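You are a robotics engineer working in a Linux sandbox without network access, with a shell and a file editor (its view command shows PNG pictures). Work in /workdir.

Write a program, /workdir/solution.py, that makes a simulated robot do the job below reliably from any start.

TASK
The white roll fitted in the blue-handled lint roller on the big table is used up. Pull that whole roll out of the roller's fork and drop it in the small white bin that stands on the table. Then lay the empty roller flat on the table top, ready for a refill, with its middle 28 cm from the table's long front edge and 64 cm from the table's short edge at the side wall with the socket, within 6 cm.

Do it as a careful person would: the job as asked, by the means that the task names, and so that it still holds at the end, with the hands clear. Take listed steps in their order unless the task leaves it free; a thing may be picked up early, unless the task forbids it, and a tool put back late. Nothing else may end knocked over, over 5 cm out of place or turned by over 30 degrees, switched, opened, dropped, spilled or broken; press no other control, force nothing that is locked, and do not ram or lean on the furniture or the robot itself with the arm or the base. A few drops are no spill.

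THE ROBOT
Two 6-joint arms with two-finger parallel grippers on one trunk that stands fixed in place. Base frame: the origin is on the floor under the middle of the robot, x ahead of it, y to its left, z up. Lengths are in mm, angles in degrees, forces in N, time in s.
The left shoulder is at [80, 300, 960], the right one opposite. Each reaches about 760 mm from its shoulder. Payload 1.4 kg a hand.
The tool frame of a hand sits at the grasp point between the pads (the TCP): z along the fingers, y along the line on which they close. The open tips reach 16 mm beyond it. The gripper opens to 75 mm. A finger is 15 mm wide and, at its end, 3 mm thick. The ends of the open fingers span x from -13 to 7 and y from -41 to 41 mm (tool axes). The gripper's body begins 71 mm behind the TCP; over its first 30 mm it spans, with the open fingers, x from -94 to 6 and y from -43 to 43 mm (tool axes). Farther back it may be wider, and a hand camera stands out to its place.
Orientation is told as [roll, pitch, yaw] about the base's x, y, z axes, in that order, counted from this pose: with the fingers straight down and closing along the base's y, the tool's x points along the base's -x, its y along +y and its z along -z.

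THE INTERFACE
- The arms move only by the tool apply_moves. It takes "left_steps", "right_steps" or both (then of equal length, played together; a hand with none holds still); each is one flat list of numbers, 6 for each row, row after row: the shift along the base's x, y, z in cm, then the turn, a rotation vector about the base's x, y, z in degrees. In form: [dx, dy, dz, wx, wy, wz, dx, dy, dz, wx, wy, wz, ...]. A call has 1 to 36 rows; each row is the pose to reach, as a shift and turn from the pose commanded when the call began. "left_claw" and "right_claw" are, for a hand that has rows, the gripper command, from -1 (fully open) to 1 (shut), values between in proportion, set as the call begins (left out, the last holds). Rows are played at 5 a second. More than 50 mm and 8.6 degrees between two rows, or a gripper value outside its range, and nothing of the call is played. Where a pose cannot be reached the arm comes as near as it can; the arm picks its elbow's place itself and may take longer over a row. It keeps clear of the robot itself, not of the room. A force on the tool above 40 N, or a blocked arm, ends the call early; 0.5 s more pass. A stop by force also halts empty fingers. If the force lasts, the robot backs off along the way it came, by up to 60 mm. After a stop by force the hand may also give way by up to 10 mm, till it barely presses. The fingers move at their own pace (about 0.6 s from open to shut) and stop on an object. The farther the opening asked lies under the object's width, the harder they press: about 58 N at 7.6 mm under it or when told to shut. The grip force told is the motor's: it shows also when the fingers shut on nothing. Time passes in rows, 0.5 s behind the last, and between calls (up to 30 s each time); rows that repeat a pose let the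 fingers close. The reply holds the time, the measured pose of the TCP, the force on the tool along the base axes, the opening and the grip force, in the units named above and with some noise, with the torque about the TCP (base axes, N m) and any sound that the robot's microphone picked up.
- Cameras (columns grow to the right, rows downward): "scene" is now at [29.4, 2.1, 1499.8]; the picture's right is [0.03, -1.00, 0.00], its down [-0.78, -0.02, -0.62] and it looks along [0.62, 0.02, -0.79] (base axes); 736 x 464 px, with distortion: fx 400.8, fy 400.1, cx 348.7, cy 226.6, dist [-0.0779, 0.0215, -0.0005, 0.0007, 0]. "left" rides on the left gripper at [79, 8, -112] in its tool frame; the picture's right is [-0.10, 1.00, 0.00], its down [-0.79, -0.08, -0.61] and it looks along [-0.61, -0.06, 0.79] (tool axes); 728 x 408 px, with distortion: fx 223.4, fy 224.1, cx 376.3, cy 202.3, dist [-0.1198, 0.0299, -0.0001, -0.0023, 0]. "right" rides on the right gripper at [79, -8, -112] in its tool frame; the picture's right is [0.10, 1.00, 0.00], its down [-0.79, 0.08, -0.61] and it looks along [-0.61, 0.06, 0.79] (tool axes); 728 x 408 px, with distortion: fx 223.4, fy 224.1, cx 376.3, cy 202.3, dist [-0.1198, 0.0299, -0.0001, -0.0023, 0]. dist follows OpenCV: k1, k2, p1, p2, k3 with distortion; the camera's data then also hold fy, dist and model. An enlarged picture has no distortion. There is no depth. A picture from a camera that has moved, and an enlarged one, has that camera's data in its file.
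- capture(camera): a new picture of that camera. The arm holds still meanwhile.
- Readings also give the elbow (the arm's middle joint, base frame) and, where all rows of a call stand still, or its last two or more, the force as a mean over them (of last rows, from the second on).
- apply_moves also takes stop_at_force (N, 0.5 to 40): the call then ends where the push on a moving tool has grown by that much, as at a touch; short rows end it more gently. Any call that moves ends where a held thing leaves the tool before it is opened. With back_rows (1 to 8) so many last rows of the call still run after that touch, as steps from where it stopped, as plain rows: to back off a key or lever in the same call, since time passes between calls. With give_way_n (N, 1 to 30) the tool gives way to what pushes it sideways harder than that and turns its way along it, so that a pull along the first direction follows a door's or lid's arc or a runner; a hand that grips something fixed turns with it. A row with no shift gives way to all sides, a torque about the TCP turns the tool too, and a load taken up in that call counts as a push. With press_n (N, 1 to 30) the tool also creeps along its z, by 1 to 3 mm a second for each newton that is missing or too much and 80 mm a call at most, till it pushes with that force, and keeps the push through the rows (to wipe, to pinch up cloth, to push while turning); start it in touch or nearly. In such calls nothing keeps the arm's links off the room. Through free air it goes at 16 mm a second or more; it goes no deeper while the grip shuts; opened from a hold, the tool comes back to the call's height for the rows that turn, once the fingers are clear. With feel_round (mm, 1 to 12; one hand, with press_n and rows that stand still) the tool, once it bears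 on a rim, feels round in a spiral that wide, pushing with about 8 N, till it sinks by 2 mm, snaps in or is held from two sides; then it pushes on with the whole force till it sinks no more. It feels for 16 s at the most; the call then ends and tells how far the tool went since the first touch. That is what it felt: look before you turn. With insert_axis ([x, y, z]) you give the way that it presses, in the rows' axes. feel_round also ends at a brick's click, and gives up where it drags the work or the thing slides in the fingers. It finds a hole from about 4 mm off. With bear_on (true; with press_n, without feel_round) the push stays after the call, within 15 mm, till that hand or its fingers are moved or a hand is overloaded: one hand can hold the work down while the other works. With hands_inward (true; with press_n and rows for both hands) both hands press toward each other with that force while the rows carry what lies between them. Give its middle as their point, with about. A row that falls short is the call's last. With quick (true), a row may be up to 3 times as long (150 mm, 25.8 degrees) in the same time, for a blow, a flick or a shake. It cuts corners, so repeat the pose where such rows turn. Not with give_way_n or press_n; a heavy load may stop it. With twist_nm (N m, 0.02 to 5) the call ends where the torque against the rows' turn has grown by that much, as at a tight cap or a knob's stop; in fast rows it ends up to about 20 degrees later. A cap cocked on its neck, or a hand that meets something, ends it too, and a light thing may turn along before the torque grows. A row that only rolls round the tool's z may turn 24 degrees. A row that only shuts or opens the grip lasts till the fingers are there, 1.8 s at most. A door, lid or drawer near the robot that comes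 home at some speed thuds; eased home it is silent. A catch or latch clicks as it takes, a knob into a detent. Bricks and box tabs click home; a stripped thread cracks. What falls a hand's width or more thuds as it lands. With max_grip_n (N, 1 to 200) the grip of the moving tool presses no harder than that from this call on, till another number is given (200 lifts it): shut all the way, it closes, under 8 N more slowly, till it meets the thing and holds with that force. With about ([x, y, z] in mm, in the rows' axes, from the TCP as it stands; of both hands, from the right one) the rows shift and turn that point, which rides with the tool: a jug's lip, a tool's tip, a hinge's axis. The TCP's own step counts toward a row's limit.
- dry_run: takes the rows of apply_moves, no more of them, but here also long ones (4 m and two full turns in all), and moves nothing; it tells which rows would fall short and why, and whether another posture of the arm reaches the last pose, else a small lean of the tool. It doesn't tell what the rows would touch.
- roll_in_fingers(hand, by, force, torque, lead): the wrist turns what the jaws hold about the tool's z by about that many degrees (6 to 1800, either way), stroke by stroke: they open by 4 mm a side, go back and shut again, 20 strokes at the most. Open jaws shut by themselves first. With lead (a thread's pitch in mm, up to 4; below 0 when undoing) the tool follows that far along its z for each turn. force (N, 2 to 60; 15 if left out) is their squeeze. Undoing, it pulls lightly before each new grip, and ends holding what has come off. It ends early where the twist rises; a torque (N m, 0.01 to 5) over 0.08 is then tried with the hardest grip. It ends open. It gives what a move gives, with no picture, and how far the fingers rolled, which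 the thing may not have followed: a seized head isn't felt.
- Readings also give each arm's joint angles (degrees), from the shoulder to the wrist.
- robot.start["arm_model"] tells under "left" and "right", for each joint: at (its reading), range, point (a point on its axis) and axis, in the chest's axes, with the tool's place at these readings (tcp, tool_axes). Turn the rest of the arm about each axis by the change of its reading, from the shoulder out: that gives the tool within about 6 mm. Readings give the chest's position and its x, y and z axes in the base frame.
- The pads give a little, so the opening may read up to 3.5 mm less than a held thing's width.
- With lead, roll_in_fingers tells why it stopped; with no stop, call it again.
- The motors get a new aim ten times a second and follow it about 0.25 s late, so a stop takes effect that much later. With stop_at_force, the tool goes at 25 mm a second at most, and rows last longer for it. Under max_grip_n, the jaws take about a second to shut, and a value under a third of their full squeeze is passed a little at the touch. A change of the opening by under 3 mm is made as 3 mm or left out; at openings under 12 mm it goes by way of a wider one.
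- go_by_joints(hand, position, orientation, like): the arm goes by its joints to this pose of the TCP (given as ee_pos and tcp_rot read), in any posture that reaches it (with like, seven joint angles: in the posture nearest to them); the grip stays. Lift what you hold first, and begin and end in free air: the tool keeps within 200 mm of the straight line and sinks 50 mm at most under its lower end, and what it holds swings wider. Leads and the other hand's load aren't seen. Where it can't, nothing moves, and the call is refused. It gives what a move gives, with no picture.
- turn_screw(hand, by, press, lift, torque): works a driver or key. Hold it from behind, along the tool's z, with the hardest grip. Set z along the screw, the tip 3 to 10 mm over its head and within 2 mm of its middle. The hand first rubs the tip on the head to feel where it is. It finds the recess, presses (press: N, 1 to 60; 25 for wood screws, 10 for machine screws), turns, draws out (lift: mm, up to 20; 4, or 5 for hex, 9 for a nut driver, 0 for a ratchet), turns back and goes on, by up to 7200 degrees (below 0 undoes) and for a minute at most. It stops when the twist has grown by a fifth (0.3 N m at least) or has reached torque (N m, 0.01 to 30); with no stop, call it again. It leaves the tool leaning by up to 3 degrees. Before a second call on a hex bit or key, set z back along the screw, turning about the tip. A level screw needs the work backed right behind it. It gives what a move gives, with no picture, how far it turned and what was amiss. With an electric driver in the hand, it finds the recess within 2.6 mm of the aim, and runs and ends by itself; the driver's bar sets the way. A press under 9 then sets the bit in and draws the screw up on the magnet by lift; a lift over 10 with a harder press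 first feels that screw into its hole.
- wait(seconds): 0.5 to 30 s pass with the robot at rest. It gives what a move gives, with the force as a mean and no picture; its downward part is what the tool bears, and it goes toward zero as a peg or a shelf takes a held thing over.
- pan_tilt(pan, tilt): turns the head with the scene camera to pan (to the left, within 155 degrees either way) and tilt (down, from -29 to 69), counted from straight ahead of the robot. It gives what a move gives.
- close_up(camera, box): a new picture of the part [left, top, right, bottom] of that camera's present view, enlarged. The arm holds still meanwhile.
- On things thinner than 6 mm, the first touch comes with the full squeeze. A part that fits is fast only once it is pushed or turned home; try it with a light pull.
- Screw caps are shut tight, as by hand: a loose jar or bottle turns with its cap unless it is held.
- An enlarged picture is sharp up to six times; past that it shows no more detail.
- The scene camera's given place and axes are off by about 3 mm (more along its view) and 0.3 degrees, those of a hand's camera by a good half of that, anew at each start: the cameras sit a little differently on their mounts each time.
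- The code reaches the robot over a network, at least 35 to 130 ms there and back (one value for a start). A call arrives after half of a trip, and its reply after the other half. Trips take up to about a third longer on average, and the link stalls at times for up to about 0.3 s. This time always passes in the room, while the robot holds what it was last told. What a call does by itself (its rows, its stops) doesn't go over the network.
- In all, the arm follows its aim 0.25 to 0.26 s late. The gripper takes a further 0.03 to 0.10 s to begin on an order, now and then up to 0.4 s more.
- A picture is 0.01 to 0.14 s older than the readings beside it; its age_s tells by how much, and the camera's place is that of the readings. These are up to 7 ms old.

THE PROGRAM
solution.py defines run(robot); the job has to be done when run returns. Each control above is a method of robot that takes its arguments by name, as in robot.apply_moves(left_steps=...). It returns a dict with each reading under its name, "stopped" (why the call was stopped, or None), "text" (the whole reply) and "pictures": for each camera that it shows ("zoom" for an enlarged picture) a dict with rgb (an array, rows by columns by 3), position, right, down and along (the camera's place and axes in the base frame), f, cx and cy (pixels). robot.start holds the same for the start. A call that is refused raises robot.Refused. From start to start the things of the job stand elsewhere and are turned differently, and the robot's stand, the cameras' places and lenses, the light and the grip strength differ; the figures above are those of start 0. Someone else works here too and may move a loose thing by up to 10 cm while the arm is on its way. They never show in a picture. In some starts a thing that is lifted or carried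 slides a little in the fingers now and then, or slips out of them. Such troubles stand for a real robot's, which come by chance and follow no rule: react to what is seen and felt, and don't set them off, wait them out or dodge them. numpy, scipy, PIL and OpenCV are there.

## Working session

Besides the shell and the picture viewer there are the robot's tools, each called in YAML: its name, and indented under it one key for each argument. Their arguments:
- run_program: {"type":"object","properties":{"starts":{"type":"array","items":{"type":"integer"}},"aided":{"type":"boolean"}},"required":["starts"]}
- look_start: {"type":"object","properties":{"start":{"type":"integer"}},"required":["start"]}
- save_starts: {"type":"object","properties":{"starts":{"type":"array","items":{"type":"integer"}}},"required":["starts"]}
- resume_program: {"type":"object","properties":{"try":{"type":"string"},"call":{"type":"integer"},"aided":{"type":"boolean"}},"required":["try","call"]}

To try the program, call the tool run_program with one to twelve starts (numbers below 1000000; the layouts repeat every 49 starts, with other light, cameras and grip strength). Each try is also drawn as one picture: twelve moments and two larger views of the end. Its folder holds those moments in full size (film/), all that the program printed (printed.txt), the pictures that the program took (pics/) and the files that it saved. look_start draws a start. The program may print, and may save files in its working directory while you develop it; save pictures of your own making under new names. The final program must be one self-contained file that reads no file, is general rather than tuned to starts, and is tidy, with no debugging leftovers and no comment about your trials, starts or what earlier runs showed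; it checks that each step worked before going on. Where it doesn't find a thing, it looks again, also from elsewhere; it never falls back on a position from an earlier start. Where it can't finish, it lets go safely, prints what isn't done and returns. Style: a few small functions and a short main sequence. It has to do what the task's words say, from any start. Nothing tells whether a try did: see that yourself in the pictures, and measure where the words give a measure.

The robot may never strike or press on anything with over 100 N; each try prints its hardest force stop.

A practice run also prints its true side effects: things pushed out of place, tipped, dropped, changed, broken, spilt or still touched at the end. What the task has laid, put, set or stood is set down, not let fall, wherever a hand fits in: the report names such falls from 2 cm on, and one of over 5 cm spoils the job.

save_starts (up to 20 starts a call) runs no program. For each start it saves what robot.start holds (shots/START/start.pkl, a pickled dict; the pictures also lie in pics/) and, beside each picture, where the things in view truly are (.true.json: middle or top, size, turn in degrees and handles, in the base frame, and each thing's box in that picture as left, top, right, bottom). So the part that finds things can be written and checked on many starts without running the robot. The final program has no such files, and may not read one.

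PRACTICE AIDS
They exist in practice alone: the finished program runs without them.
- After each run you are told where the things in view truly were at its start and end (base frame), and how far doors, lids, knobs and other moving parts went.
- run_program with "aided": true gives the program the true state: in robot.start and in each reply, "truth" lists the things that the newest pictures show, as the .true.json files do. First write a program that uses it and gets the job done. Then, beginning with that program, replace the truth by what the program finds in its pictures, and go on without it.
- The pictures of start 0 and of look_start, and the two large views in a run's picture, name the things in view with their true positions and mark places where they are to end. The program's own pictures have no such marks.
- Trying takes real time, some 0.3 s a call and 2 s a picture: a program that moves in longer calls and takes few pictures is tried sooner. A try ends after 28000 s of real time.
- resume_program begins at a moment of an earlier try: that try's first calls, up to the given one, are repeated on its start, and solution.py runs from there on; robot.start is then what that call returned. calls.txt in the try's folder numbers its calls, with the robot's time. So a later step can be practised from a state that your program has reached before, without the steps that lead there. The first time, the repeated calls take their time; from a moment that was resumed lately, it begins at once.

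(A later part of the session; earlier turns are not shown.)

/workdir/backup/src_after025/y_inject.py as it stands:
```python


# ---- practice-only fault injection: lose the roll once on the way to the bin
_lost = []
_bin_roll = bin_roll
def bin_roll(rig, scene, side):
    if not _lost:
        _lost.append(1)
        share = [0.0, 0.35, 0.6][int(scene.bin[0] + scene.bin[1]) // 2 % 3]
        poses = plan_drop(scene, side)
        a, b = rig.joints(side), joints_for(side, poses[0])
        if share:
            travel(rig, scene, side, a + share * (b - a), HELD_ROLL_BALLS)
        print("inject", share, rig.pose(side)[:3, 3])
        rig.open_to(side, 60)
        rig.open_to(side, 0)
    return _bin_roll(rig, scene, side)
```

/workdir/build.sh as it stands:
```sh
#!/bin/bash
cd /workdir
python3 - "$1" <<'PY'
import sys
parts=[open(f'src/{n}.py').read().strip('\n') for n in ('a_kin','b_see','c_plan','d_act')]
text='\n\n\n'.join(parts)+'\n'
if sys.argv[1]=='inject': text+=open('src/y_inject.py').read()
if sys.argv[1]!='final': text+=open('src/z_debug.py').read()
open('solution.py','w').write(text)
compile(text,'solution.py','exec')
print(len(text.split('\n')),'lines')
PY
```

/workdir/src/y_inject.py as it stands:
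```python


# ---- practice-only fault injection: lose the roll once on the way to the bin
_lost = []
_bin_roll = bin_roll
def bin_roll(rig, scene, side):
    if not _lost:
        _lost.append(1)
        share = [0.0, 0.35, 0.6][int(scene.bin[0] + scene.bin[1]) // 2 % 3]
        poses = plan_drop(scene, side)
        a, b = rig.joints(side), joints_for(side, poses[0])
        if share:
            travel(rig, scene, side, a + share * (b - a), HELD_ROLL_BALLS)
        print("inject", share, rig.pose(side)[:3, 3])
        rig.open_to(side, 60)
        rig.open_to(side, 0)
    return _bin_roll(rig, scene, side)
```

run_program:
  starts: [1000,1001,1013,1022,1023,1009,984,1017,1010,990,1004,1015]
  aided: false

```text
start 1000: the program ran to its end; ended at 197 s after 158 calls; force stops 0; side effects: none; picture: runs/028_start1000/film.png
truly, at the start (base frame, mm): blue lint roller middle [439.0, 115.0, 774.0], turned 164.0 degrees; blue roller's fitted roll middle [419.0, 44.0, 779.0], turned 164.0 degrees; table bin middle [549.0, -28.0, 820.0], turned -131.0 degrees; clothes care table top [547.0, 300.0, 760.0], turned -45.0 degrees; blue roller drum middle [419.0, 44.0, 779.0], turned to 0.0 degrees (shut 0.0, open 360.0); blue roller's outer sheet middle [679.0, 170.0, 780.0], its own corners [[664.0, 218.0, 807.0], [717.0, 136.0, 807.0], [687.0, 116.0, 802.0], [634.0, 199.0, 802.0]], 48% lying open; polo shirt middle [394.0, 649.0, 762.0], its own corners (two of the hem, then the upper outer ends) [[6.0, 613.0, 762.0], [358.0, 260.0, 762.0], [774.0, 487.0, 761.0], [233.0, 1029.0, 761.0]], the middle of its top edge [615.0, 870.0, 762.0], 100% lying open; wrapped refill drum middle [788.0, 258.0, 779.0], turned to 0.0 degrees (shut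 0.0, open 360.0); refill wrapper middle [788.0, 258.0, 780.0], its own corners [[745.0, 281.0, 799.0], [830.0, 232.0, 799.0], [829.0, 230.0, 799.0], [744.0, 279.0, 799.0]], 37% lying open; top care table drawer middle [750.0, -278.0, 618.0], slid to 0.0 (shut 0.0, open 359.0)
truly, at the end (base frame, mm): blue lint roller middle [513.0, 37.0, 768.0], turned -39.0 degrees; blue roller's fitted roll middle [560.0, -15.0, 819.0], turned -134.0 degrees; table bin middle [550.0, -27.0, 820.0], turned -131.0 degrees; clothes care table top [547.0, 300.0, 760.0], turned -45.0 degrees; polo shirt middle [394.0, 649.0, 762.0], its own corners (two of the hem, then the upper outer ends) [[6.0, 613.0, 762.0], [358.0, 260.0, 762.0], [774.0, 487.0, 761.0], [233.0, 1029.0, 761.0]], the middle of its top edge [615.0, 870.0, 762.0], 100% lying open
truly, parts that move: blue roller drum turns from 0 (shut) to 360 (open) degrees: 0 at the start, -3.7 to 3.2 on the way, 3.2 at the end; wrapped refill drum turns from 0 (shut) to 360 (open) degrees: 0 at the start, 0 to 0 on the way, 0 at the end; top care table drawer slides from 0 (shut) to 359 (open) mm: 0 at the start, 0 to 0 on the way, 0 at the end; fabric spray pump slides from 0 (shut) to 5 (open) mm: -0 at the start, -0 to -0 on the way, -0 at the end

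start 1001: the program ran to its end; ended at 202 s after 157 calls; force stops 0; side effects: none; picture: runs/028_start1001/film.png
truly, at the start (base frame, mm): blue lint roller middle [340.0, 75.0, 774.0], turned -121.0 degrees; table bin middle [539.0, -3.0, 820.0], turned -156.0 degrees; clothes care table top [547.0, 300.0, 760.0], turned -45.0 degrees; blue roller drum middle [403.0, 37.0, 779.0], turned to 0.0 degrees (shut 0.0, open 360.0); blue roller's outer sheet middle [679.0, 170.0, 780.0], its own corners [[664.0, 218.0, 807.0], [717.0, 136.0, 807.0], [687.0, 116.0, 802.0], [634.0, 199.0, 802.0]], 48% lying open; polo shirt middle [394.0, 649.0, 762.0], its own corners (two of the hem, then the upper outer ends) [[6.0, 613.0, 762.0], [358.0, 260.0, 762.0], [774.0, 487.0, 761.0], [233.0, 1029.0, 761.0]], the middle of its top edge [615.0, 870.0, 762.0], 100% lying open; wrapped refill drum middle [788.0, 258.0, 779.0], turned to 0.0 degrees (shut 0.0, open 360.0); refill wrapper middle [788.0, 258.0, 780.0], its own corners [[745.0, 281.0, 799.0], [830.0, 232.0, 799.0], [829.0, 230.0, 799.0], [744.0, 279.0, 799.0]], 37% lying open; top care table drawer middle [750.0, -278.0, 618.0], slid to 0.0 (shut 0.0, open 359.0)
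truly, at the end (base frame, mm): blue lint roller middle [499.0, 44.0, 768.0], turned -31.0 degrees; blue roller's fitted roll middle [557.0, 3.0, 819.0], turned -148.0 degrees; table bin middle [540.0, -3.0, 820.0], turned -156.0 degrees; clothes care table top [547.0, 300.0, 760.0], turned -45.0 degrees; polo shirt middle [394.0, 649.0, 762.0], its own corners (two of the hem, then the upper outer ends) [[6.0, 613.0, 762.0], [358.0, 260.0, 762.0], [774.0, 487.0, 761.0], [233.0, 1029.0, 761.0]], the middle of its top edge [615.0, 870.0, 762.0], 100% lying open
truly, parts that move: blue roller drum turns from 0 (shut) to 360 (open) degrees: 0 at the start, -11.9 to 7.3 on the way, 7 at the end; wrapped refill drum turns from 0 (shut) to 360 (open) degrees: 0 at the start, 0 to 0 on the way, 0 at the end; top care table drawer slides from 0 (shut) to 359 (open) mm: 0 at the start, 0 to 0 on the way, 0 at the end; fabric spray pump slides from 0 (shut) to 5 (open) mm: -0 at the start, -0 to -0 on the way, -0 at the end

start 1013: the program ran to its end; ended at 198 s after 160 calls; force stops 0; side effects: none; picture: runs/028_start1013/film.png
truly, at the start (base frame, mm): blue lint roller middle [303.0, 51.0, 774.0], turned -53.0 degrees; blue roller's fitted roll middle [362.0, 95.0, 779.0], turned -53.0 degrees; table bin middle [499.0, -34.0, 820.0], turned 147.0 degrees; clothes care table top [547.0, 300.0, 760.0], turned -45.0 degrees; blue roller drum middle [362.0, 95.0, 779.0], turned to 0.0 degrees (shut 0.0, open 360.0); blue roller's outer sheet middle [679.0, 170.0, 780.0], its own corners [[664.0, 218.0, 807.0], [717.0, 136.0, 807.0], [687.0, 116.0, 802.0], [634.0, 199.0, 802.0]], 48% lying open; polo shirt middle [394.0, 649.0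, 762.0], its own corners (two of the hem, then the upper outer ends) [[6.0, 613.0, 762.0], [358.0, 260.0, 762.0], [774.0, 487.0, 761.0], [233.0, 1029.0, 761.0]], the middle of its top edge [615.0, 870.0, 762.0], 100% lying open; wrapped refill drum middle [788.0, 258.0, 779.0], turned to 0.0 degrees (shut 0.0, open 360.0); refill wrapper middle [788.0, 258.0, 780.0], its own corners [[745.0, 281.0, 799.0], [830.0, 232.0, 799.0], [829.0, 230.0, 799.0], [744.0, 279.0, 799.0]], 37% lying open; top care table drawer middle [750.0, -278.0, 618.0], slid to 0.0 (shut 0.0, open 359.0)
truly, at the end (base frame, mm): blue lint roller middle [523.0, 38.0, 768.0], turned -91.0 degrees; blue roller's fitted roll middle [513.0, -26.0, 818.0], turned -163.0 degrees; table bin middle [500.0, -33.0, 820.0], turned 147.0 degrees; clothes care table top [547.0, 300.0, 760.0], turned -45.0 degrees; polo shirt middle [394.0, 649.0, 762.0], its own corners (two of the hem, then the upper outer ends) [[6.0, 613.0, 762.0], [358.0, 260.0, 762.0], [774.0, 487.0, 761.0], [233.0, 1029.0, 761.0]], the middle of its top edge [615.0, 870.0, 762.0], 100% lying open
truly, parts that move: blue roller drum turns from 0 (shut) to 360 (open) degrees: 0 at the start, -25.5 to 0 on the way, -25.5 at the end; wrapped refill drum turns from 0 (shut) to 360 (open) degrees: 0 at the start, 0 to 0 on the way, 0 at the end; top care table drawer slides from 0 (shut) to 359 (open) mm: 0 at the start, 0 to 0 on the way, 0 at the end; fabric spray pump slides from 0 (shut) to 5 (open) mm: -0 at the start, -0 to -0 on the way, -0 at the end

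start 1022: the program ran to its end; ended at 215 s after 165 calls; force stops 0; side effects: none; picture: runs/028_start1022/film.png
truly, at the start (base frame, mm): blue lint roller middle [313.0, 165.0, 774.0], turned -115.0 degrees; blue roller's fitted roll middle [380.0, 135.0, 779.0], turned -115.0 degrees; table bin middle [419.0, -32.0, 820.0], turned -42.0 degrees; clothes care table top [512.0, 335.0, 760.0], turned -45.0 degrees; blue roller drum middle [380.0, 135.0, 779.0], turned to 0.0 degrees (shut 0.0, open 360.0); blue roller's outer sheet middle [643.0, 205.0, 780.0], its own corners [[628.0, 254.0, 807.0], [682.0, 171.0, 807.0], [652.0, 152.0, 802.0], [598.0, 234.0, 802.0]], 48% lying open; wrapped refill roll middle [753.0, 293.0, 779.0], turned -30.0 degrees; wrapped refill drum middle [753.0, 293.0, 779.0], turned to 0.0 degrees (shut 0.0, open 360.0); refill wrapper middle [753.0, 293.0, 780.0], its own corners [[710.0, 316.0, 799.0], [794.0, 267.0, 799.0], [793.0, 265.0, 799.0], [709.0, 314.0, 799.0]], 37% lying open; polo shirt middle [358.0, 684.0, 762.0], its own corners (two of the hem, then the upper outer ends) [[-29.0, 649.0, 762.0], [322.0, 295.0, 762.0], [738.0, 522.0, 761.0], [197.0, 1064.0, 761.0]], the middle of its top edge [580.0, 905.0, 762.0], 100% lying open; top care table drawer middle [715.0, -243.0, 618.0], slid to 0.0 (shut 0.0, open 359.0); fabric spray pump middle [813.0, 389.0, 912.0], slid to -0.0 (shut 0.0, open 5.0); fabric spray bottle middle [813.0, 389.0, 830.0], turned -45.0 degrees
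truly, at the end (base frame, mm): blue lint roller middle [499.0, 59.0, 768.0], turned 16.0 degrees; blue roller's fitted roll middle [432.0, -33.0, 820.0], turned -158.0 degrees; table bin middle [418.0, -43.0, 820.0], turned -38.0 degrees; clothes care table top [512.0, 335.0, 760.0], turned -45.0 degrees; polo shirt middle [358.0, 684.0, 762.0], its own corners (two of the hem, then the upper outer ends) [[-29.0, 649.0, 762.0], [322.0, 295.0, 762.0], [738.0, 522.0, 761.0], [197.0, 1064.0, 761.0]], the middle of its top edge [580.0, 905.0, 762.0], 100% lying open
truly, parts that move: blue roller drum turns from 0 (shut) to 360 (open) degrees: 0 at the start, -31 to 0 on the way, -31 at the end; wrapped refill drum turns from 0 (shut) to 360 (open) degrees: 0 at the start, 0 to 0 on the way, 0 at the end; top care table drawer slides from 0 (shut) to 359 (open) mm: 0 at the start, 0 to 0 on the way, 0 at the end; fabric spray pump slides from 0 (shut) to 5 (open) mm: -0 at the start, -0 to -0 on the way, -0 at the end

start 1023: the program ran to its end; ended at 183 s after 152 calls; force stops 0; side effects: none; picture: runs/028_start1023/film.png
truly, at the start (base frame, mm): blue lint roller middle [359.0, 80.0, 774.0], turned -136.0 degrees; table bin middle [542.0, -47.0, 820.0], turned -67.0 degrees; clothes care table top [583.0, 264.0, 760.0], turned -45.0 degrees; blue roller drum middle [410.0, 27.0, 779.0], turned to 0.0 degrees (shut 0.0, open 360.0); polo shirt middle [429.0, 613.0, 762.0], its own corners (two of the hem, then the upper outer ends) [[42.0, 578.0, 762.0], [393.0, 225.0, 762.0], [809.0, 452.0, 761.0], [268.0, 993.0, 761.0]], the middle of its top edge [650.0, 834.0, 762.0], 100% lying open; blue roller's outer sheet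 middle [714.0, 134.0, 780.0], its own corners [[699.0, 183.0, 807.0], [752.0, 101.0, 807.0], [722.0, 81.0, 802.0], [669.0, 163.0, 802.0]], 48% lying open; wrapped refill drum middle [824.0, 223.0, 779.0], turned to 0.0 degrees (shut 0.0, open 360.0); refill wrapper middle [824.0, 223.0, 780.0], its own corners [[780.0, 245.0, 799.0], [865.0, 196.0, 799.0], [864.0, 195.0, 799.0], [779.0, 244.0, 799.0]], 37% lying open
truly, at the end (base frame, mm): blue lint roller middle [544.0, 16.0, 768.0], turned -72.0 degrees; blue roller's fitted roll middle [556.0, -35.0, 820.0], turned -161.0 degrees; table bin middle [543.0, -47.0, 820.0], turned -67.0 degrees; clothes care table top [583.0, 264.0, 760.0], turned -45.0 degrees; polo shirt middle [429.0, 613.0, 762.0], its own corners (two of the hem, then the upper outer ends) [[42.0, 578.0, 762.0], [393.0, 225.0, 762.0], [809.0, 452.0, 761.0], [268.0, 993.0, 761.0]], the middle of its top edge [650.0, 834.0, 762.0], 100% lying open
truly, parts that move: blue roller drum turns from 0 (shut) to 360 (open) degrees: 0 at the start, -4.9 to 8.7 on the way, -3.7 at the end; wrapped refill drum turns from 0 (shut) to 360 (open) degrees: 0 at the start, 0 to 0 on the way, 0 at the end; fabric spray pump slides from 0 (shut) to 5 (open) mm: -0 at the start, -0 to -0 on the way, -0 at the end

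start 1009: the program ran to its end; ended at 256 s after 253 calls; force stops 0; side effects: table bin tipped; table bin was pushed out of place; picture: runs/028_start1009/film.png
truly, at the start (base frame, mm): blue lint roller middle [412.0, 273.0, 774.0], turned -129.0 degrees; table bin middle [442.0, 36.0, 820.0], turned 67.0 degrees; clothes care table top [547.0, 371.0, 760.0], turned -45.0 degrees; blue roller drum middle [468.0, 226.0, 779.0], turned to 0.0 degrees (shut 0.0, open 360.0); blue roller's outer sheet middle [679.0, 240.0, 780.0], its own corners [[664.0, 289.0, 807.0], [717.0, 207.0, 807.0], [687.0, 187.0, 802.0], [634.0, 269.0, 802.0]], 48% lying open; wrapped refill drum middle [788.0, 329.0, 779.0], turned to 0.0 degrees (shut 0.0, open 360.0); refill wrapper middle [788.0, 329.0, 780.0], its own corners [[745.0, 351.0, 799.0], [830.0, 302.0, 799.0], [829.0, 301.0, 799.0], [744.0, 350.0, 799.0]], 37% lying open; polo shirt middle [394.0, 719.0, 762.0], its own corners (two of the hem, then the upper outer ends) [[6.0, 684.0, 762.0], [358.0, 331.0, 762.0], [774.0, 558.0, 761.0], [233.0, 1100.0, 761.0]], the middle of its top edge [615.0, 940.0, 762.0], 100% lying open; top care table drawer middle [750.0, -207.0, 618.0], slid to 0.0 (shut 0.0, open 359.0)
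truly, at the end (base frame, mm): blue lint roller middle [286.0, 238.0, 768.0], turned -170.0 degrees; blue roller's fitted roll middle [299.0, 164.0, 779.0], turned -171.0 degrees; table bin middle [367.0, 25.0, 815.0], turned 20.0 degrees; clothes care table top [547.0, 371.0, 760.0], turned -45.0 degrees; polo shirt middle [394.0, 719.0, 762.0], its own corners (two of the hem, then the upper outer ends) [[6.0, 684.0, 762.0], [358.0, 331.0, 762.0], [774.0, 558.0, 761.0], [233.0, 1100.0, 761.0]], the middle of its top edge [615.0, 940.0, 762.0], 100% lying open; blue roller drum middle [299.0, 164.0, 779.0], turned to 19.4 degrees (shut 0.0, open 360.0)
truly, parts that move: blue roller drum turns from 0 (shut) to 360 (open) degrees: 0 at the start, -2.4 to 19.4 on the way, 19.4 at the end; wrapped refill drum turns from 0 (shut) to 360 (open) degrees: 0 at the start, 0 to 0 on the way, 0 at the end; top care table drawer slides from 0 (shut) to 359 (open) mm: 0 at the start, 0 to 0 on the way, 0 at the end
Step broken off: the bin is not where it was seen
Step broken off: the table's corner, the bin or the roller is not to be seen
Step broken off: the table's corner, the bin or the roller is not to be seen
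Step broken off: the table's corner, the bin or the roller is not to be seen
Step broken off: the table's corner, the bin or the roller is not to be seen
Step broken off: the table's corner, the bin or the roller is not to be seen
Step broken off: the table's corner, the bin or the roller is not to be seen
Step broken off: the table's corner, the bin or the roller is not to be seen
Step broken off: the table's corner, the bin or the roller is not to be seen
Step broken off: the table's corner, the bin or the roller is not to be seen
Step broken off: the table's corner, the bin or the roller is not to be seen
Step broken off: the table's corner, the bin or the roller is not to be seen
Not done: the roll is still in the fork.
Not done: the empty roller does not lie at its place.

start 984: the program ran to its end; ended at 292 s after 236 calls; force stops 0; side effects: none; picture: runs/028_start984/film.png
truly, at the start (base frame, mm): blue lint roller middle [551.0, 70.0, 774.0], turned -76.0 degrees; table bin middle [543.0, -219.0, 820.0], turned 60.0 degrees; clothes care table top [689.0, 229.0, 760.0], turned -45.0 degrees; blue roller drum middle [623.0, 87.0, 779.0], turned to 0.0 degrees (shut 0.0, open 360.0); polo shirt middle [535.0, 578.0, 762.0], its own corners (two of the hem, then the upper outer ends) [[148.0, 543.0, 762.0], [499.0, 189.0, 762.0], [915.0, 416.0, 761.0], [374.0, 958.0, 761.0]], the middle of its top edge [757.0, 799.0, 762.0], 100% lying open
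truly, at the end (base frame, mm): blue lint roller middle [670.0, -22.0, 768.0], turned 141.0 degrees; blue roller's fitted roll middle [565.0, -216.0, 821.0], turned -167.0 degrees; table bin middle [544.0, -219.0, 820.0], turned 60.0 degrees; clothes care table top [689.0, 229.0, 760.0], turned -45.0 degrees; dusting cloth middle [110.0, 644.0, 763.0], its own corners [[-4.0, 636.0, 763.0], [115.0, 533.0, 764.0], [219.0, 651.0, 763.0], [100.0, 753.0, 764.0]], 100% lying open; polo shirt middle [535.0, 578.0, 762.0], its own corners (two of the hem, then the upper outer ends) [[148.0, 543.0, 762.0], [499.0, 189.0, 762.0], [915.0, 416.0, 761.0], [374.0, 958.0, 761.0]], the middle of its top edge [757.0, 799.0, 762.0], 100% lying open; blue roller drum middle [565.0, -216.0, 821.0], turned to -4.7 degrees (shut 0.0, open 360.0)
truly, parts that move: blue roller drum turns from 0 (shut) to 360 (open) degrees: 0 at the start, -30.6 to 4 on the way, -4.7 at the end; wrapped refill drum turns from 0 (shut) to 360 (open) degrees: 0 at the start, 0 to 0 on the way, 0 at the end
Step broken off: the right hand does not hold its thing

start 1017: the program ran to its end; ended at 201 s after 158 calls; force stops 0; side effects: none; picture: runs/028_start1017/film.png
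truly, at the start (base frame, mm): blue lint roller middle [611.0, 50.0, 774.0], turned 81.0 degrees; table bin middle [542.0, -250.0, 820.0], turned -71.0 degrees; clothes care table top [583.0, 264.0, 760.0], turned -45.0 degrees; blue roller drum middle [539.0, 61.0, 779.0], turned to 0.0 degrees (shut 0.0, open 360.0); polo shirt middle [429.0, 613.0, 762.0], its own corners (two of the hem, then the upper outer ends) [[42.0, 578.0, 762.0], [393.0, 225.0, 762.0], [809.0, 452.0, 761.0], [268.0, 993.0, 761.0]], the middle of its top edge [650.0, 834.0, 762.0], 100% lying open; blue roller's outer sheet middle [714.0, 134.0, 780.0], its own corners [[699.0, 183.0, 807.0], [752.0, 101.0, 807.0], [722.0, 81.0, 802.0], [669.0, 163.0, 802.0]], 48% lying open; wrapped refill drum middle [824.0, 223.0, 779.0], turned to 0.0 degrees (shut 0.0, open 360.0); refill wrapper middle [824.0, 223.0, 780.0], its own corners [[780.0, 245.0, 799.0], [865.0, 196.0, 799.0], [864.0, 195.0, 799.0], [779.0, 244.0, 799.0]], 37% lying open
truly, at the end (base frame, mm): blue lint roller middle [555.0, -10.0, 768.0], turned -150.0 degrees; blue roller's fitted roll middle [557.0, -249.0, 818.0], turned 169.0 degrees; table bin middle [543.0, -250.0, 820.0], turned -71.0 degrees; clothes care table top [583.0, 264.0, 760.0], turned -45.0 degrees; polo shirt middle [429.0, 613.0, 762.0], its own corners (two of the hem, then the upper outer ends) [[42.0, 578.0, 762.0], [393.0, 225.0, 762.0], [809.0, 452.0, 761.0], [268.0, 993.0, 761.0]], the middle of its top edge [650.0, 834.0, 762.0], 100% lying open; blue roller drum middle [557.0, -249.0, 818.0], turned to -20.9 degrees (shut 0.0, open 360.0)
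truly, parts that move: blue roller drum turns from 0 (shut) to 360 (open) degrees: 0 at the start, -20.9 to 0.9 on the way, -20.9 at the end; wrapped refill drum turns from 0 (shut) to 360 (open) degrees: 0 at the start, 0 to 0 on the way, 0 at the end; fabric spray pump slides from 0 (shut) to 5 (open) mm: -0 at the start, -0 to -0 on the way, -0 at the end; top care table drawer slides from 0 (shut) to 359 (open) mm: 0 at the start, 0 to 0 on the way, 0 at the end

start 1010: the program ran to its end; ended at 244 s after 198 calls; force stops 0; side effects: none; picture: runs/028_start1010/film.png
truly, at the start (base frame, mm): blue lint roller middle [420.0, -99.0, 774.0], turned -61.0 degrees; table bin middle [629.0, -275.0, 820.0], turned 124.0 degrees; clothes care table top [583.0, 264.0, 760.0], turned -45.0 degrees; blue roller drum middle [484.0, -63.0, 779.0], turned to 0.0 degrees (shut 0.0, open 360.0); polo shirt middle [429.0, 613.0, 762.0], its own corners (two of the hem, then the upper outer ends) [[42.0, 578.0, 762.0], [393.0, 225.0, 762.0], [809.0, 452.0, 761.0], [268.0, 993.0, 761.0]], the middle of its top edge [650.0, 834.0, 762.0], 100% lying open; blue roller's outer sheet middle [714.0, 134.0, 780.0], its own corners [[699.0, 183.0, 807.0], [752.0, 101.0, 807.0], [722.0, 81.0, 802.0], [669.0, 163.0, 802.0]], 48% lying open; wrapped refill drum middle [824.0, 223.0, 779.0], turned to 0.0 degrees (shut 0.0, open 360.0); refill wrapper middle [824.0, 223.0, 780.0], its own corners [[780.0, 245.0, 799.0], [865.0, 196.0, 799.0], [864.0, 195.0, 799.0], [779.0, 244.0, 799.0]], 37% lying open
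truly, at the end (base frame, mm): blue lint roller middle [550.0, -4.0, 768.0], turned 151.0 degrees; blue roller's fitted roll middle [645.0, -280.0, 818.0], turned -164.0 degrees; table bin middle [630.0, -275.0, 820.0], turned 124.0 degrees; clothes care table top [583.0, 264.0, 760.0], turned -45.0 degrees; polo shirt middle [429.0, 613.0, 762.0], its own corners (two of the hem, then the upper outer ends) [[42.0, 578.0, 762.0], [393.0, 225.0, 762.0], [809.0, 452.0, 761.0], [268.0, 993.0, 761.0]], the middle of its top edge [650.0, 834.0, 762.0], 100% lying open; blue roller drum middle [645.0, -280.0, 818.0], turned to 16.9 degrees (shut 0.0, open 360.0)
truly, parts that move: blue roller drum turns from 0 (shut) to 360 (open) degrees: 0 at the start, -18.4 to 16.9 on the way, 16.9 at the end; wrapped refill drum turns from 0 (shut) to 360 (open) degrees: 0 at the start, 0 to 0 on the way, 0 at the end; top care table drawer slides from 0 (shut) to 359 (open) mm: 0 at the start, 0 to 0 on the way, 0 at the end

start 990: the program ran to its end; ended at 203 s after 164 calls; force stops 0; side effects: none; picture: runs/028_start990/film.png
truly, at the start (base frame, mm): blue lint roller middle [322.0, -69.0, 773.0], turned -46.0 degrees; table bin middle [516.0, -228.0, 820.0], turned -24.0 degrees; clothes care table top [512.0, 335.0, 760.0], turned -45.0 degrees; blue roller's outer sheet middle [643.0, 205.0, 780.0], its own corners [[628.0, 254.0, 807.0], [682.0, 171.0, 807.0], [652.0, 152.0, 802.0], [598.0, 234.0, 802.0]], 48% lying open; blue roller drum middle [375.0, -18.0, 779.0], turned to -0.7 degrees (shut 0.0, open 360.0); wrapped refill roll middle [753.0, 293.0, 779.0], turned -30.0 degrees; wrapped refill drum middle [753.0, 293.0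, 779.0], turned to 0.0 degrees (shut 0.0, open 360.0); refill wrapper middle [753.0, 293.0, 780.0], its own corners [[710.0, 316.0, 799.0], [794.0, 267.0, 799.0], [793.0, 265.0, 799.0], [709.0, 314.0, 799.0]], 37% lying open; polo shirt middle [358.0, 684.0, 762.0], its own corners (two of the hem, then the upper outer ends) [[-29.0, 649.0, 762.0], [322.0, 295.0, 762.0], [738.0, 522.0, 761.0], [197.0, 1064.0, 761.0]], the middle of its top edge [580.0, 905.0, 762.0], 100% lying open; top care table drawer middle [715.0, -243.0, 618.0], slid to 0.0 (shut 0.0, open 359.0); fabric spray pump middle [813.0, 389.0, 912.0], slid to -0.0 (shut 0.0, open 5.0); fabric spray bottle middle [813.0, 389.0, 830.0], turned -45.0 degrees
truly, at the end (base frame, mm): blue lint roller middle [489.0, 55.0, 768.0], turned 150.0 degrees; blue roller's fitted roll middle [536.0, -223.0, 821.0], turned -169.0 degrees; table bin middle [517.0, -228.0, 820.0], turned -24.0 degrees; clothes care table top [512.0, 335.0, 760.0], turned -45.0 degrees; polo shirt middle [358.0, 684.0, 762.0], its own corners (two of the hem, then the upper outer ends) [[-29.0, 649.0, 762.0], [322.0, 295.0, 762.0], [738.0, 522.0, 761.0], [197.0, 1064.0, 761.0]], the middle of its top edge [580.0, 905.0, 762.0], 100% lying open; blue roller drum middle [536.0, -223.0, 821.0], turned to 19.4 degrees (shut 0.0, open 360.0)
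truly, parts that move: blue roller drum turns from 0 (shut) to 360 (open) degrees: -0.7 at the start, -5.9 to 19.4 on the way, 19.4 at the end; wrapped refill drum turns from 0 (shut) to 360 (open) degrees: 0 at the start, 0 to 0 on the way, 0 at the end; top care table drawer slides from 0 (shut) to 359 (open) mm: 0 at the start, 0 to 0 on the way, 0 at the end; fabric spray pump slides from 0 (shut) to 5 (open) mm: -0 at the start, -0 to -0 on the way, -0 at the end

start 1004: the program ran to its end; ended at 198 s after 156 calls; force stops 0; side effects: none; picture: runs/028_start1004/film.png
truly, at the start (base frame, mm): blue lint roller middle [438.0, 25.0, 774.0], turned -172.0 degrees; table bin middle [544.0, -251.0, 820.0], turned 142.0 degrees; clothes care table top [618.0, 300.0, 760.0], turned -45.0 degrees; blue roller drum middle [448.0, -48.0, 779.0], turned to 0.0 degrees (shut 0.0, open 360.0); polo shirt middle [464.0, 649.0, 762.0], its own corners (two of the hem, then the upper outer ends) [[77.0, 613.0, 762.0], [428.0, 260.0, 762.0], [844.0, 487.0, 761.0], [303.0, 1029.0, 761.0]], the middle of its top edge [686.0, 870.0, 762.0], 100% lying open; blue roller's outer sheet middle [749.0, 170.0, 780.0], its own corners [[734.0, 218.0, 807.0], [788.0, 136.0, 807.0], [758.0, 116.0, 802.0], [704.0, 199.0, 802.0]], 48% lying open
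truly, at the end (base frame, mm): blue lint roller middle [596.0, 24.0, 768.0], turned 119.0 degrees; blue roller's fitted roll middle [563.0, -246.0, 820.0], turned -164.0 degrees; table bin middle [545.0, -251.0, 820.0], turned 142.0 degrees; clothes care table top [618.0, 300.0, 760.0], turned -45.0 degrees; polo shirt middle [464.0, 649.0, 762.0], its own corners (two of the hem, then the upper outer ends) [[77.0, 613.0, 762.0], [428.0, 260.0, 762.0], [844.0, 487.0, 761.0], [303.0, 1029.0, 761.0]], the middle of its top edge [686.0, 870.0, 762.0], 100% lying open; dusting cloth middle [39.0, 715.0, 763.0], its own corners [[-75.0, 707.0, 763.0], [44.0, 604.0, 764.0], [149.0, 722.0, 763.0], [30.0, 824.0, 764.0]], 100% lying open; blue roller drum middle [563.0, -246.0, 820.0], turned to 50.0 degrees (shut 0.0, open 360.0)
truly, parts that move: blue roller drum turns from 0 (shut) to 360 (open) degrees: 0 at the start, -1 to 50 on the way, 50 at the end; top care table drawer slides from 0 (shut) to 359 (open) mm: 0 at the start, 0 to 0 on the way, 0 at the end; wrapped refill drum turns from 0 (shut) to 360 (open) degrees: 0 at the start, 0 to 0 on the way, 0 at the end

start 1015: the program ran to its end; ended at 203 s after 161 calls; force stops 0; side effects: none; picture: runs/028_start1015/film.png
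truly, at the start (base frame, mm): blue lint roller middle [590.0, 109.0, 774.0], turned 58.0 degrees; table bin middle [494.0, -86.0, 820.0], turned 76.0 degrees; clothes care table top [583.0, 335.0, 760.0], turned -45.0 degrees; blue roller drum middle [528.0, 148.0, 779.0], turned to 0.0 degrees (shut 0.0, open 360.0); blue roller's outer sheet middle [714.0, 205.0, 780.0], its own corners [[699.0, 254.0, 807.0], [752.0, 171.0, 807.0], [722.0, 152.0, 802.0], [669.0, 234.0, 802.0]], 48% lying open; polo shirt middle [429.0, 684.0, 762.0], its own corners (two of the hem, then the upper outer ends) [[42.0, 649.0, 762.0], [393.0, 295.0, 762.0], [809.0, 522.0, 761.0], [268.0, 1064.0, 761.0]], the middle of its top edge [650.0, 905.0, 762.0], 100% lying open; wrapped refill drum middle [824.0, 293.0, 779.0], turned to 0.0 degrees (shut 0.0, open 360.0); refill wrapper middle [824.0, 293.0, 780.0], its own corners [[780.0, 316.0, 799.0], [865.0, 267.0, 799.0], [864.0, 265.0, 799.0], [779.0, 314.0, 799.0]], 37% lying open
truly, at the end (base frame, mm): blue lint roller middle [563.0, 58.0, 768.0], turned 89.0 degrees; blue roller's fitted roll middle [511.0, -80.0, 820.0], turned -148.0 degrees; table bin middle [494.0, -86.0, 820.0], turned 76.0 degrees; clothes care table top [583.0, 335.0, 760.0], turned -45.0 degrees; polo shirt middle [429.0, 684.0, 762.0], its own corners (two of the hem, then the upper outer ends) [[42.0, 649.0, 762.0], [393.0, 295.0, 762.0], [809.0, 522.0, 761.0], [268.0, 1064.0, 761.0]], the middle of its top edge [650.0, 905.0, 762.0], 100% lying open; dusting cloth middle [4.0, 750.0, 763.0], its own corners [[-110.0, 742.0, 763.0], [9.0, 639.0, 764.0], [113.0, 757.0, 763.0], [-6.0, 860.0, 764.0]], 100% lying open
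truly, parts that move: blue roller drum turns from 0 (shut) to 360 (open) degrees: 0 at the start, -3.1 to 5.1 on the way, 5.1 at the end; wrapped refill drum turns from 0 (shut) to 360 (open) degrees: 0 at the start, 0 to 0 on the way, 0 at the end; fabric spray pump slides from 0 (shut) to 5 (open) mm: -0 at the start, -0 to -0 on the way, -0 at the end; top care table drawer slides from 0 (shut) to 359 (open) mm: 0 at the start, 0 to 0 on the way, 0 at the end
```

View /workdir/runs/028_start1009/film.png

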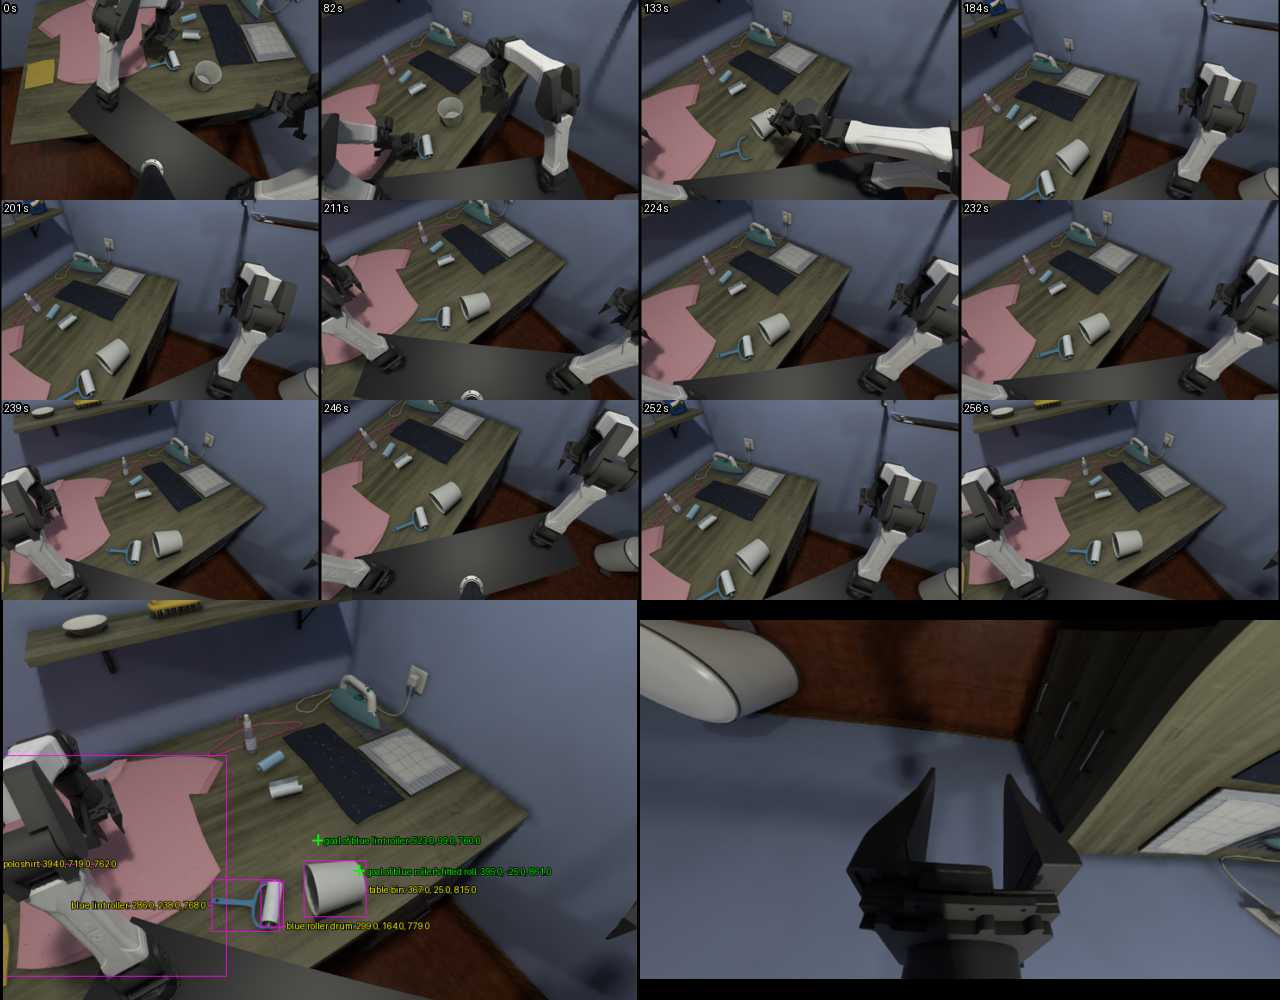

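```bash
cd /workdir && ls runs/028_start1009/pics | grep -v json | head -30 | tr '\n' ' '; echo; sed -n 1,135p runs/028_start1009/calls.txt | cut -c1-110 | grep -nE "capture|close_up|pan_tilt|claw|heard" | head -50; sed -n 100,104p runs/028_start1009/calls.txt | cut -c1-300; cat mos.py
```

```text
000_left.png 000_right.png 000_scene.png 005_scene.png 006_zoom.png 011_scene.png 012_left.png 017_left.png 030_scene.png 051_scene.png 052_zoom.png 057_scene.png 058_left.png 061_left.png 078_scene.png 079_right.png 083_right.png 119_scene.png 121_scene.png 123_scene.png 125_scene.png 127_scene.png 129_scene.png 154_scene.png 155_zoom.png 157_scene.png 159_scene.png 161_scene.png 163_scene.png 165_scene.png 
3:3 8.8 s pan_tilt
4:4 8.9 s capture
5:5 10.4 s close_up
9:9 18.1 s capture
10:10 18.3 s capture
15:15 21.9 s capture
26:26 31.1 s capture
43:43 53.2 s pan_tilt
44:44 53.3 s capture
45:45 54.6 s close_up
49:49 64.8 s capture
50:50 65.0 s capture
53:53 66.9 s capture
67:67 85.9 s capture
68:68 86.0 s capture
72:72 88.9 s capture
102:102 127.2 s capture
104:104 128.2 s capture
106:106 129.7 s capture
108:108 131.4 s capture
110:110 133.0 s capture
112:112 134.5 s capture
133:133 164.8 s pan_tilt
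134:134 164.9 s capture
135:135 165.9 s close_up
100 125.7 s apply_moves
101 127.1 s apply_moves
102 127.2 s capture
103 128.1 s apply_moves
104 128.2 s capture
import sys,cv2,numpy as np
def mosaic(paths,out,cols=3,scale=1.0,gamma=1.0,labels=None):
    ims=[]
    for i,p in enumerate(paths):
        im=cv2.imread(p) if isinstance(p,str) else p
        if gamma!=1: im=(255*(im/255.)**gamma).astype(np.uint8)
        im=cv2.resize(im,None,fx=scale,fy=scale,interpolation=cv2.INTER_AREA if scale<1 else cv2.INTER_CUBIC)
        im=np.ascontiguousarray(im)
        lab=labels[i] if labels else (p[-34:] if isinstance(p,str) else str(i))
        cv2.putText(im,lab,(4,14),0,0.45,(0,255,255),1)
        ims.append(im)
    h=max(i.shape[0] for i in ims);w=max(i.shape[1] for i in ims)
    rows=(len(ims)+cols-1)//cols
    M=np.zeros((rows*h,cols*w,3),np.uint8)
    for k,im in enumerate(ims):
        M[k//cols*h:k//cols*h+im.shape[0],k%cols*w:k%cols*w+im.shape[1]]=im
    cv2.imwrite(out,M)
if __name__=='__main__':
    mosaic(sys.argv[5:],sys.argv[1],int(sys.argv[2]),float(sys.argv[3]),float(sys.argv[4]))
```

```bash
cd /workdir && ./build.sh dev && python3 mos.py /tmp/m.png 2 0.85 0.7 runs/028_start1009/pics/078_scene.png runs/028_start1009/pics/119_scene.png runs/028_start1009/pics/079_right.png runs/028_start1009/pics/083_right.png
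```

```text
1072 lines
```

View /tmp/m.png

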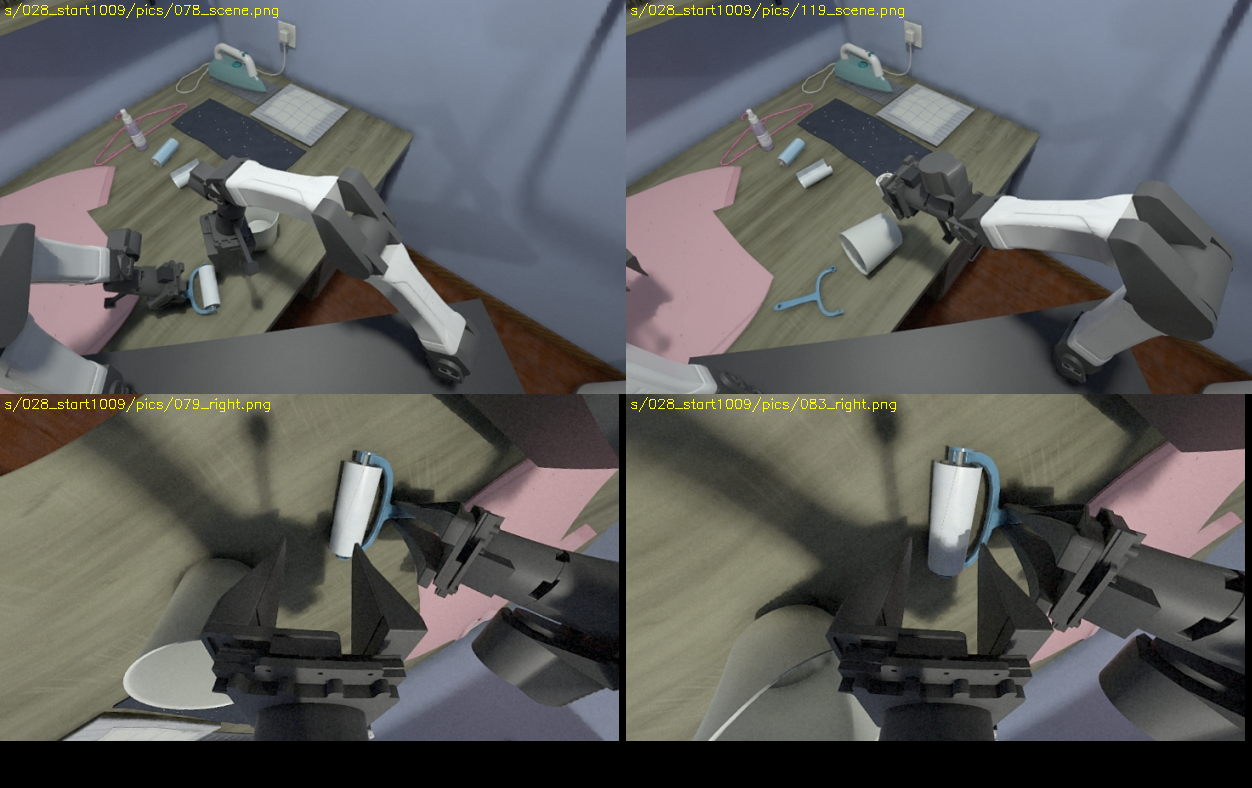

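run_program:
  starts: [1009,1022,984]
  aided: true

```text
start 1009: the program ran to its end; ended at 270 s after 260 calls; force stops 0; side effects: table bin tipped; table bin was pushed out of place; picture: runs/029_start1009/film.png
truly, at the start (base frame, mm): blue lint roller middle [412.0, 273.0, 774.0], turned -129.0 degrees; table bin middle [442.0, 36.0, 820.0], turned 67.0 degrees; clothes care table top [547.0, 371.0, 760.0], turned -45.0 degrees; blue roller drum middle [468.0, 226.0, 779.0], turned to 0.0 degrees (shut 0.0, open 360.0); blue roller's outer sheet middle [679.0, 240.0, 780.0], its own corners [[664.0, 289.0, 807.0], [717.0, 207.0, 807.0], [687.0, 187.0, 802.0], [634.0, 269.0, 802.0]], 48% lying open; wrapped refill drum middle [788.0, 329.0, 779.0], turned to 0.0 degrees (shut 0.0, open 360.0); refill wrapper middle [788.0, 329.0, 780.0], its own corners [[745.0, 351.0, 799.0], [830.0, 302.0, 799.0], [829.0, 301.0, 799.0], [744.0, 350.0, 799.0]], 37% lying open; polo shirt middle [394.0, 719.0, 762.0], its own corners (two of the hem, then the upper outer ends) [[6.0, 684.0, 762.0], [358.0, 331.0, 762.0], [774.0, 558.0, 761.0], [233.0, 1100.0, 761.0]], the middle of its top edge [615.0, 940.0, 762.0], 100% lying open; top care table drawer middle [750.0, -207.0, 618.0], slid to 0.0 (shut 0.0, open 359.0)
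truly, at the end (base frame, mm): blue lint roller middle [288.0, 235.0, 768.0], turned -168.0 degrees; blue roller's fitted roll middle [301.0, 169.0, 779.0], turned -170.0 degrees; table bin middle [359.0, 8.0, 815.0], turned -10.0 degrees; clothes care table top [547.0, 371.0, 760.0], turned -45.0 degrees; polo shirt middle [394.0, 719.0, 762.0], its own corners (two of the hem, then the upper outer ends) [[6.0, 684.0, 762.0], [358.0, 331.0, 762.0], [774.0, 558.0, 761.0], [233.0, 1100.0, 761.0]], the middle of its top edge [615.0, 940.0, 762.0], 100% lying open; blue roller drum middle [301.0, 169.0, 779.0], turned to 7.0 degrees (shut 0.0, open 360.0)
truly, parts that move: blue roller drum turns from 0 (shut) to 360 (open) degrees: 0 at the start, -7.8 to 7 on the way, 7 at the end; wrapped refill drum turns from 0 (shut) to 360 (open) degrees: 0 at the start, 0 to 0 on the way, 0 at the end; top care table drawer slides from 0 (shut) to 359 (open) mm: 0 at the start, 0 to 0 on the way, 0 at the end
Step broken off: the bin is not where it was seen
Step broken off: the table's corner, the bin or the roller is not to be seen
Step broken off: the table's corner, the bin or the roller is not to be seen
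Step broken off: the table's corner, the bin or the roller is not to be seen
Step broken off: the table's corner, the bin or the roller is not to be seen
Step broken off: the table's corner, the bin or the roller is not to be seen
Step broken off: the table's corner, the bin or the roller is not to be seen
Step broken off: the table's corner, the bin or the roller is not to be seen
Step broken off: the table's corner, the bin or the roller is not to be seen
Step broken off: the table's corner, the bin or the roller is not to be seen
Step broken off: the table's corner, the bin or the roller is not to be seen
Step broken off: the table's corner, the bin or the roller is not to be seen
Not done: the roll is still in the fork.
Not done: the empty roller does not lie at its place.

start 1022: the program ran to its end; ended at 211 s after 160 calls; force stops 0; side effects: none; picture: runs/029_start1022/film.png
truly, at the start (base frame, mm): blue lint roller middle [313.0, 165.0, 774.0], turned -115.0 degrees; blue roller's fitted roll middle [380.0, 135.0, 779.0], turned -115.0 degrees; table bin middle [419.0, -32.0, 820.0], turned -42.0 degrees; clothes care table top [512.0, 335.0, 760.0], turned -45.0 degrees; blue roller drum middle [380.0, 135.0, 779.0], turned to 0.0 degrees (shut 0.0, open 360.0); blue roller's outer sheet middle [643.0, 205.0, 780.0], its own corners [[628.0, 254.0, 807.0], [682.0, 171.0, 807.0], [652.0, 152.0, 802.0], [598.0, 234.0, 802.0]], 48% lying open; wrapped refill roll middle [753.0, 293.0, 779.0], turned -30.0 degrees; wrapped refill drum middle [753.0, 293.0, 779.0], turned to 0.0 degrees (shut 0.0, open 360.0); refill wrapper middle [753.0, 293.0, 780.0], its own corners [[710.0, 316.0, 799.0], [794.0, 267.0, 799.0],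 [793.0, 265.0, 799.0], [709.0, 314.0, 799.0]], 37% lying open; polo shirt middle [358.0, 684.0, 762.0], its own corners (two of the hem, then the upper outer ends) [[-29.0, 649.0, 762.0], [322.0, 295.0, 762.0], [738.0, 522.0, 761.0], [197.0, 1064.0, 761.0]], the middle of its top edge [580.0, 905.0, 762.0], 100% lying open; top care table drawer middle [715.0, -243.0, 618.0], slid to 0.0 (shut 0.0, open 359.0); fabric spray pump middle [813.0, 389.0, 912.0], slid to -0.0 (shut 0.0, open 5.0); fabric spray bottle middle [813.0, 389.0, 830.0], turned -45.0 degrees
truly, at the end (base frame, mm): blue lint roller middle [483.0, 49.0, 768.0], turned 7.0 degrees; blue roller's fitted roll middle [433.0, -18.0, 820.0], turned -131.0 degrees; table bin middle [420.0, -31.0, 820.0], turned -42.0 degrees; clothes care table top [512.0, 335.0, 760.0], turned -45.0 degrees; polo shirt middle [358.0, 684.0, 762.0], its own corners (two of the hem, then the upper outer ends) [[-29.0, 649.0, 762.0], [322.0, 295.0, 762.0], [738.0, 522.0, 761.0], [197.0, 1064.0, 761.0]], the middle of its top edge [580.0, 905.0, 762.0], 100% lying open
truly, parts that move: blue roller drum turns from 0 (shut) to 360 (open) degrees: 0 at the start, -15.8 to 20.5 on the way, 20.5 at the end; wrapped refill drum turns from 0 (shut) to 360 (open) degrees: 0 at the start, 0 to 0 on the way, 0 at the end; top care table drawer slides from 0 (shut) to 359 (open) mm: 0 at the start, 0 to 0 on the way, 0 at the end; fabric spray pump slides from 0 (shut) to 5 (open) mm: -0 at the start, -0 to -0 on the way, -0 at the end

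start 984: the program ran to its end; ended at 299 s after 237 calls; force stops 0; side effects: none; picture: runs/029_start984/film.png
truly, at the start (base frame, mm): blue lint roller middle [551.0, 70.0, 774.0], turned -76.0 degrees; table bin middle [543.0, -219.0, 820.0], turned 60.0 degrees; clothes care table top [689.0, 229.0, 760.0], turned -45.0 degrees; blue roller drum middle [623.0, 87.0, 779.0], turned to 0.0 degrees (shut 0.0, open 360.0); polo shirt middle [535.0, 578.0, 762.0], its own corners (two of the hem, then the upper outer ends) [[148.0, 543.0, 762.0], [499.0, 189.0, 762.0], [915.0, 416.0, 761.0], [374.0, 958.0, 761.0]], the middle of its top edge [757.0, 799.0, 762.0], 100% lying open
truly, at the end (base frame, mm): blue lint roller middle [665.0, -46.0, 768.0], turned 131.0 degrees; blue roller's fitted roll middle [564.0, -217.0, 820.0], turned -170.0 degrees; table bin middle [544.0, -219.0, 820.0], turned 60.0 degrees; clothes care table top [689.0, 229.0, 760.0], turned -45.0 degrees; dusting cloth middle [110.0, 644.0, 763.0], its own corners [[-4.0, 636.0, 763.0], [115.0, 533.0, 764.0], [219.0, 651.0, 763.0], [100.0, 753.0, 764.0]], 100% lying open; polo shirt middle [535.0, 578.0, 762.0], its own corners (two of the hem, then the upper outer ends) [[148.0, 543.0, 762.0], [499.0, 189.0, 762.0], [915.0, 416.0, 761.0], [374.0, 958.0, 761.0]], the middle of its top edge [757.0, 799.0, 762.0], 100% lying open; blue roller drum middle [564.0, -217.0, 820.0], turned to 4.4 degrees (shut 0.0, open 360.0)
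truly, parts that move: blue roller drum turns from 0 (shut) to 360 (open) degrees: 0 at the start, -19.1 to 10.7 on the way, 4.4 at the end; wrapped refill drum turns from 0 (shut) to 360 (open) degrees: 0 at the start, 0 to 0 on the way, 0 at the end
Step broken off: the right hand does not hold its thing
Step broken off: stopped in row 1 (right hand): the held thing left the tool; the commanded pose is now the measured one
```

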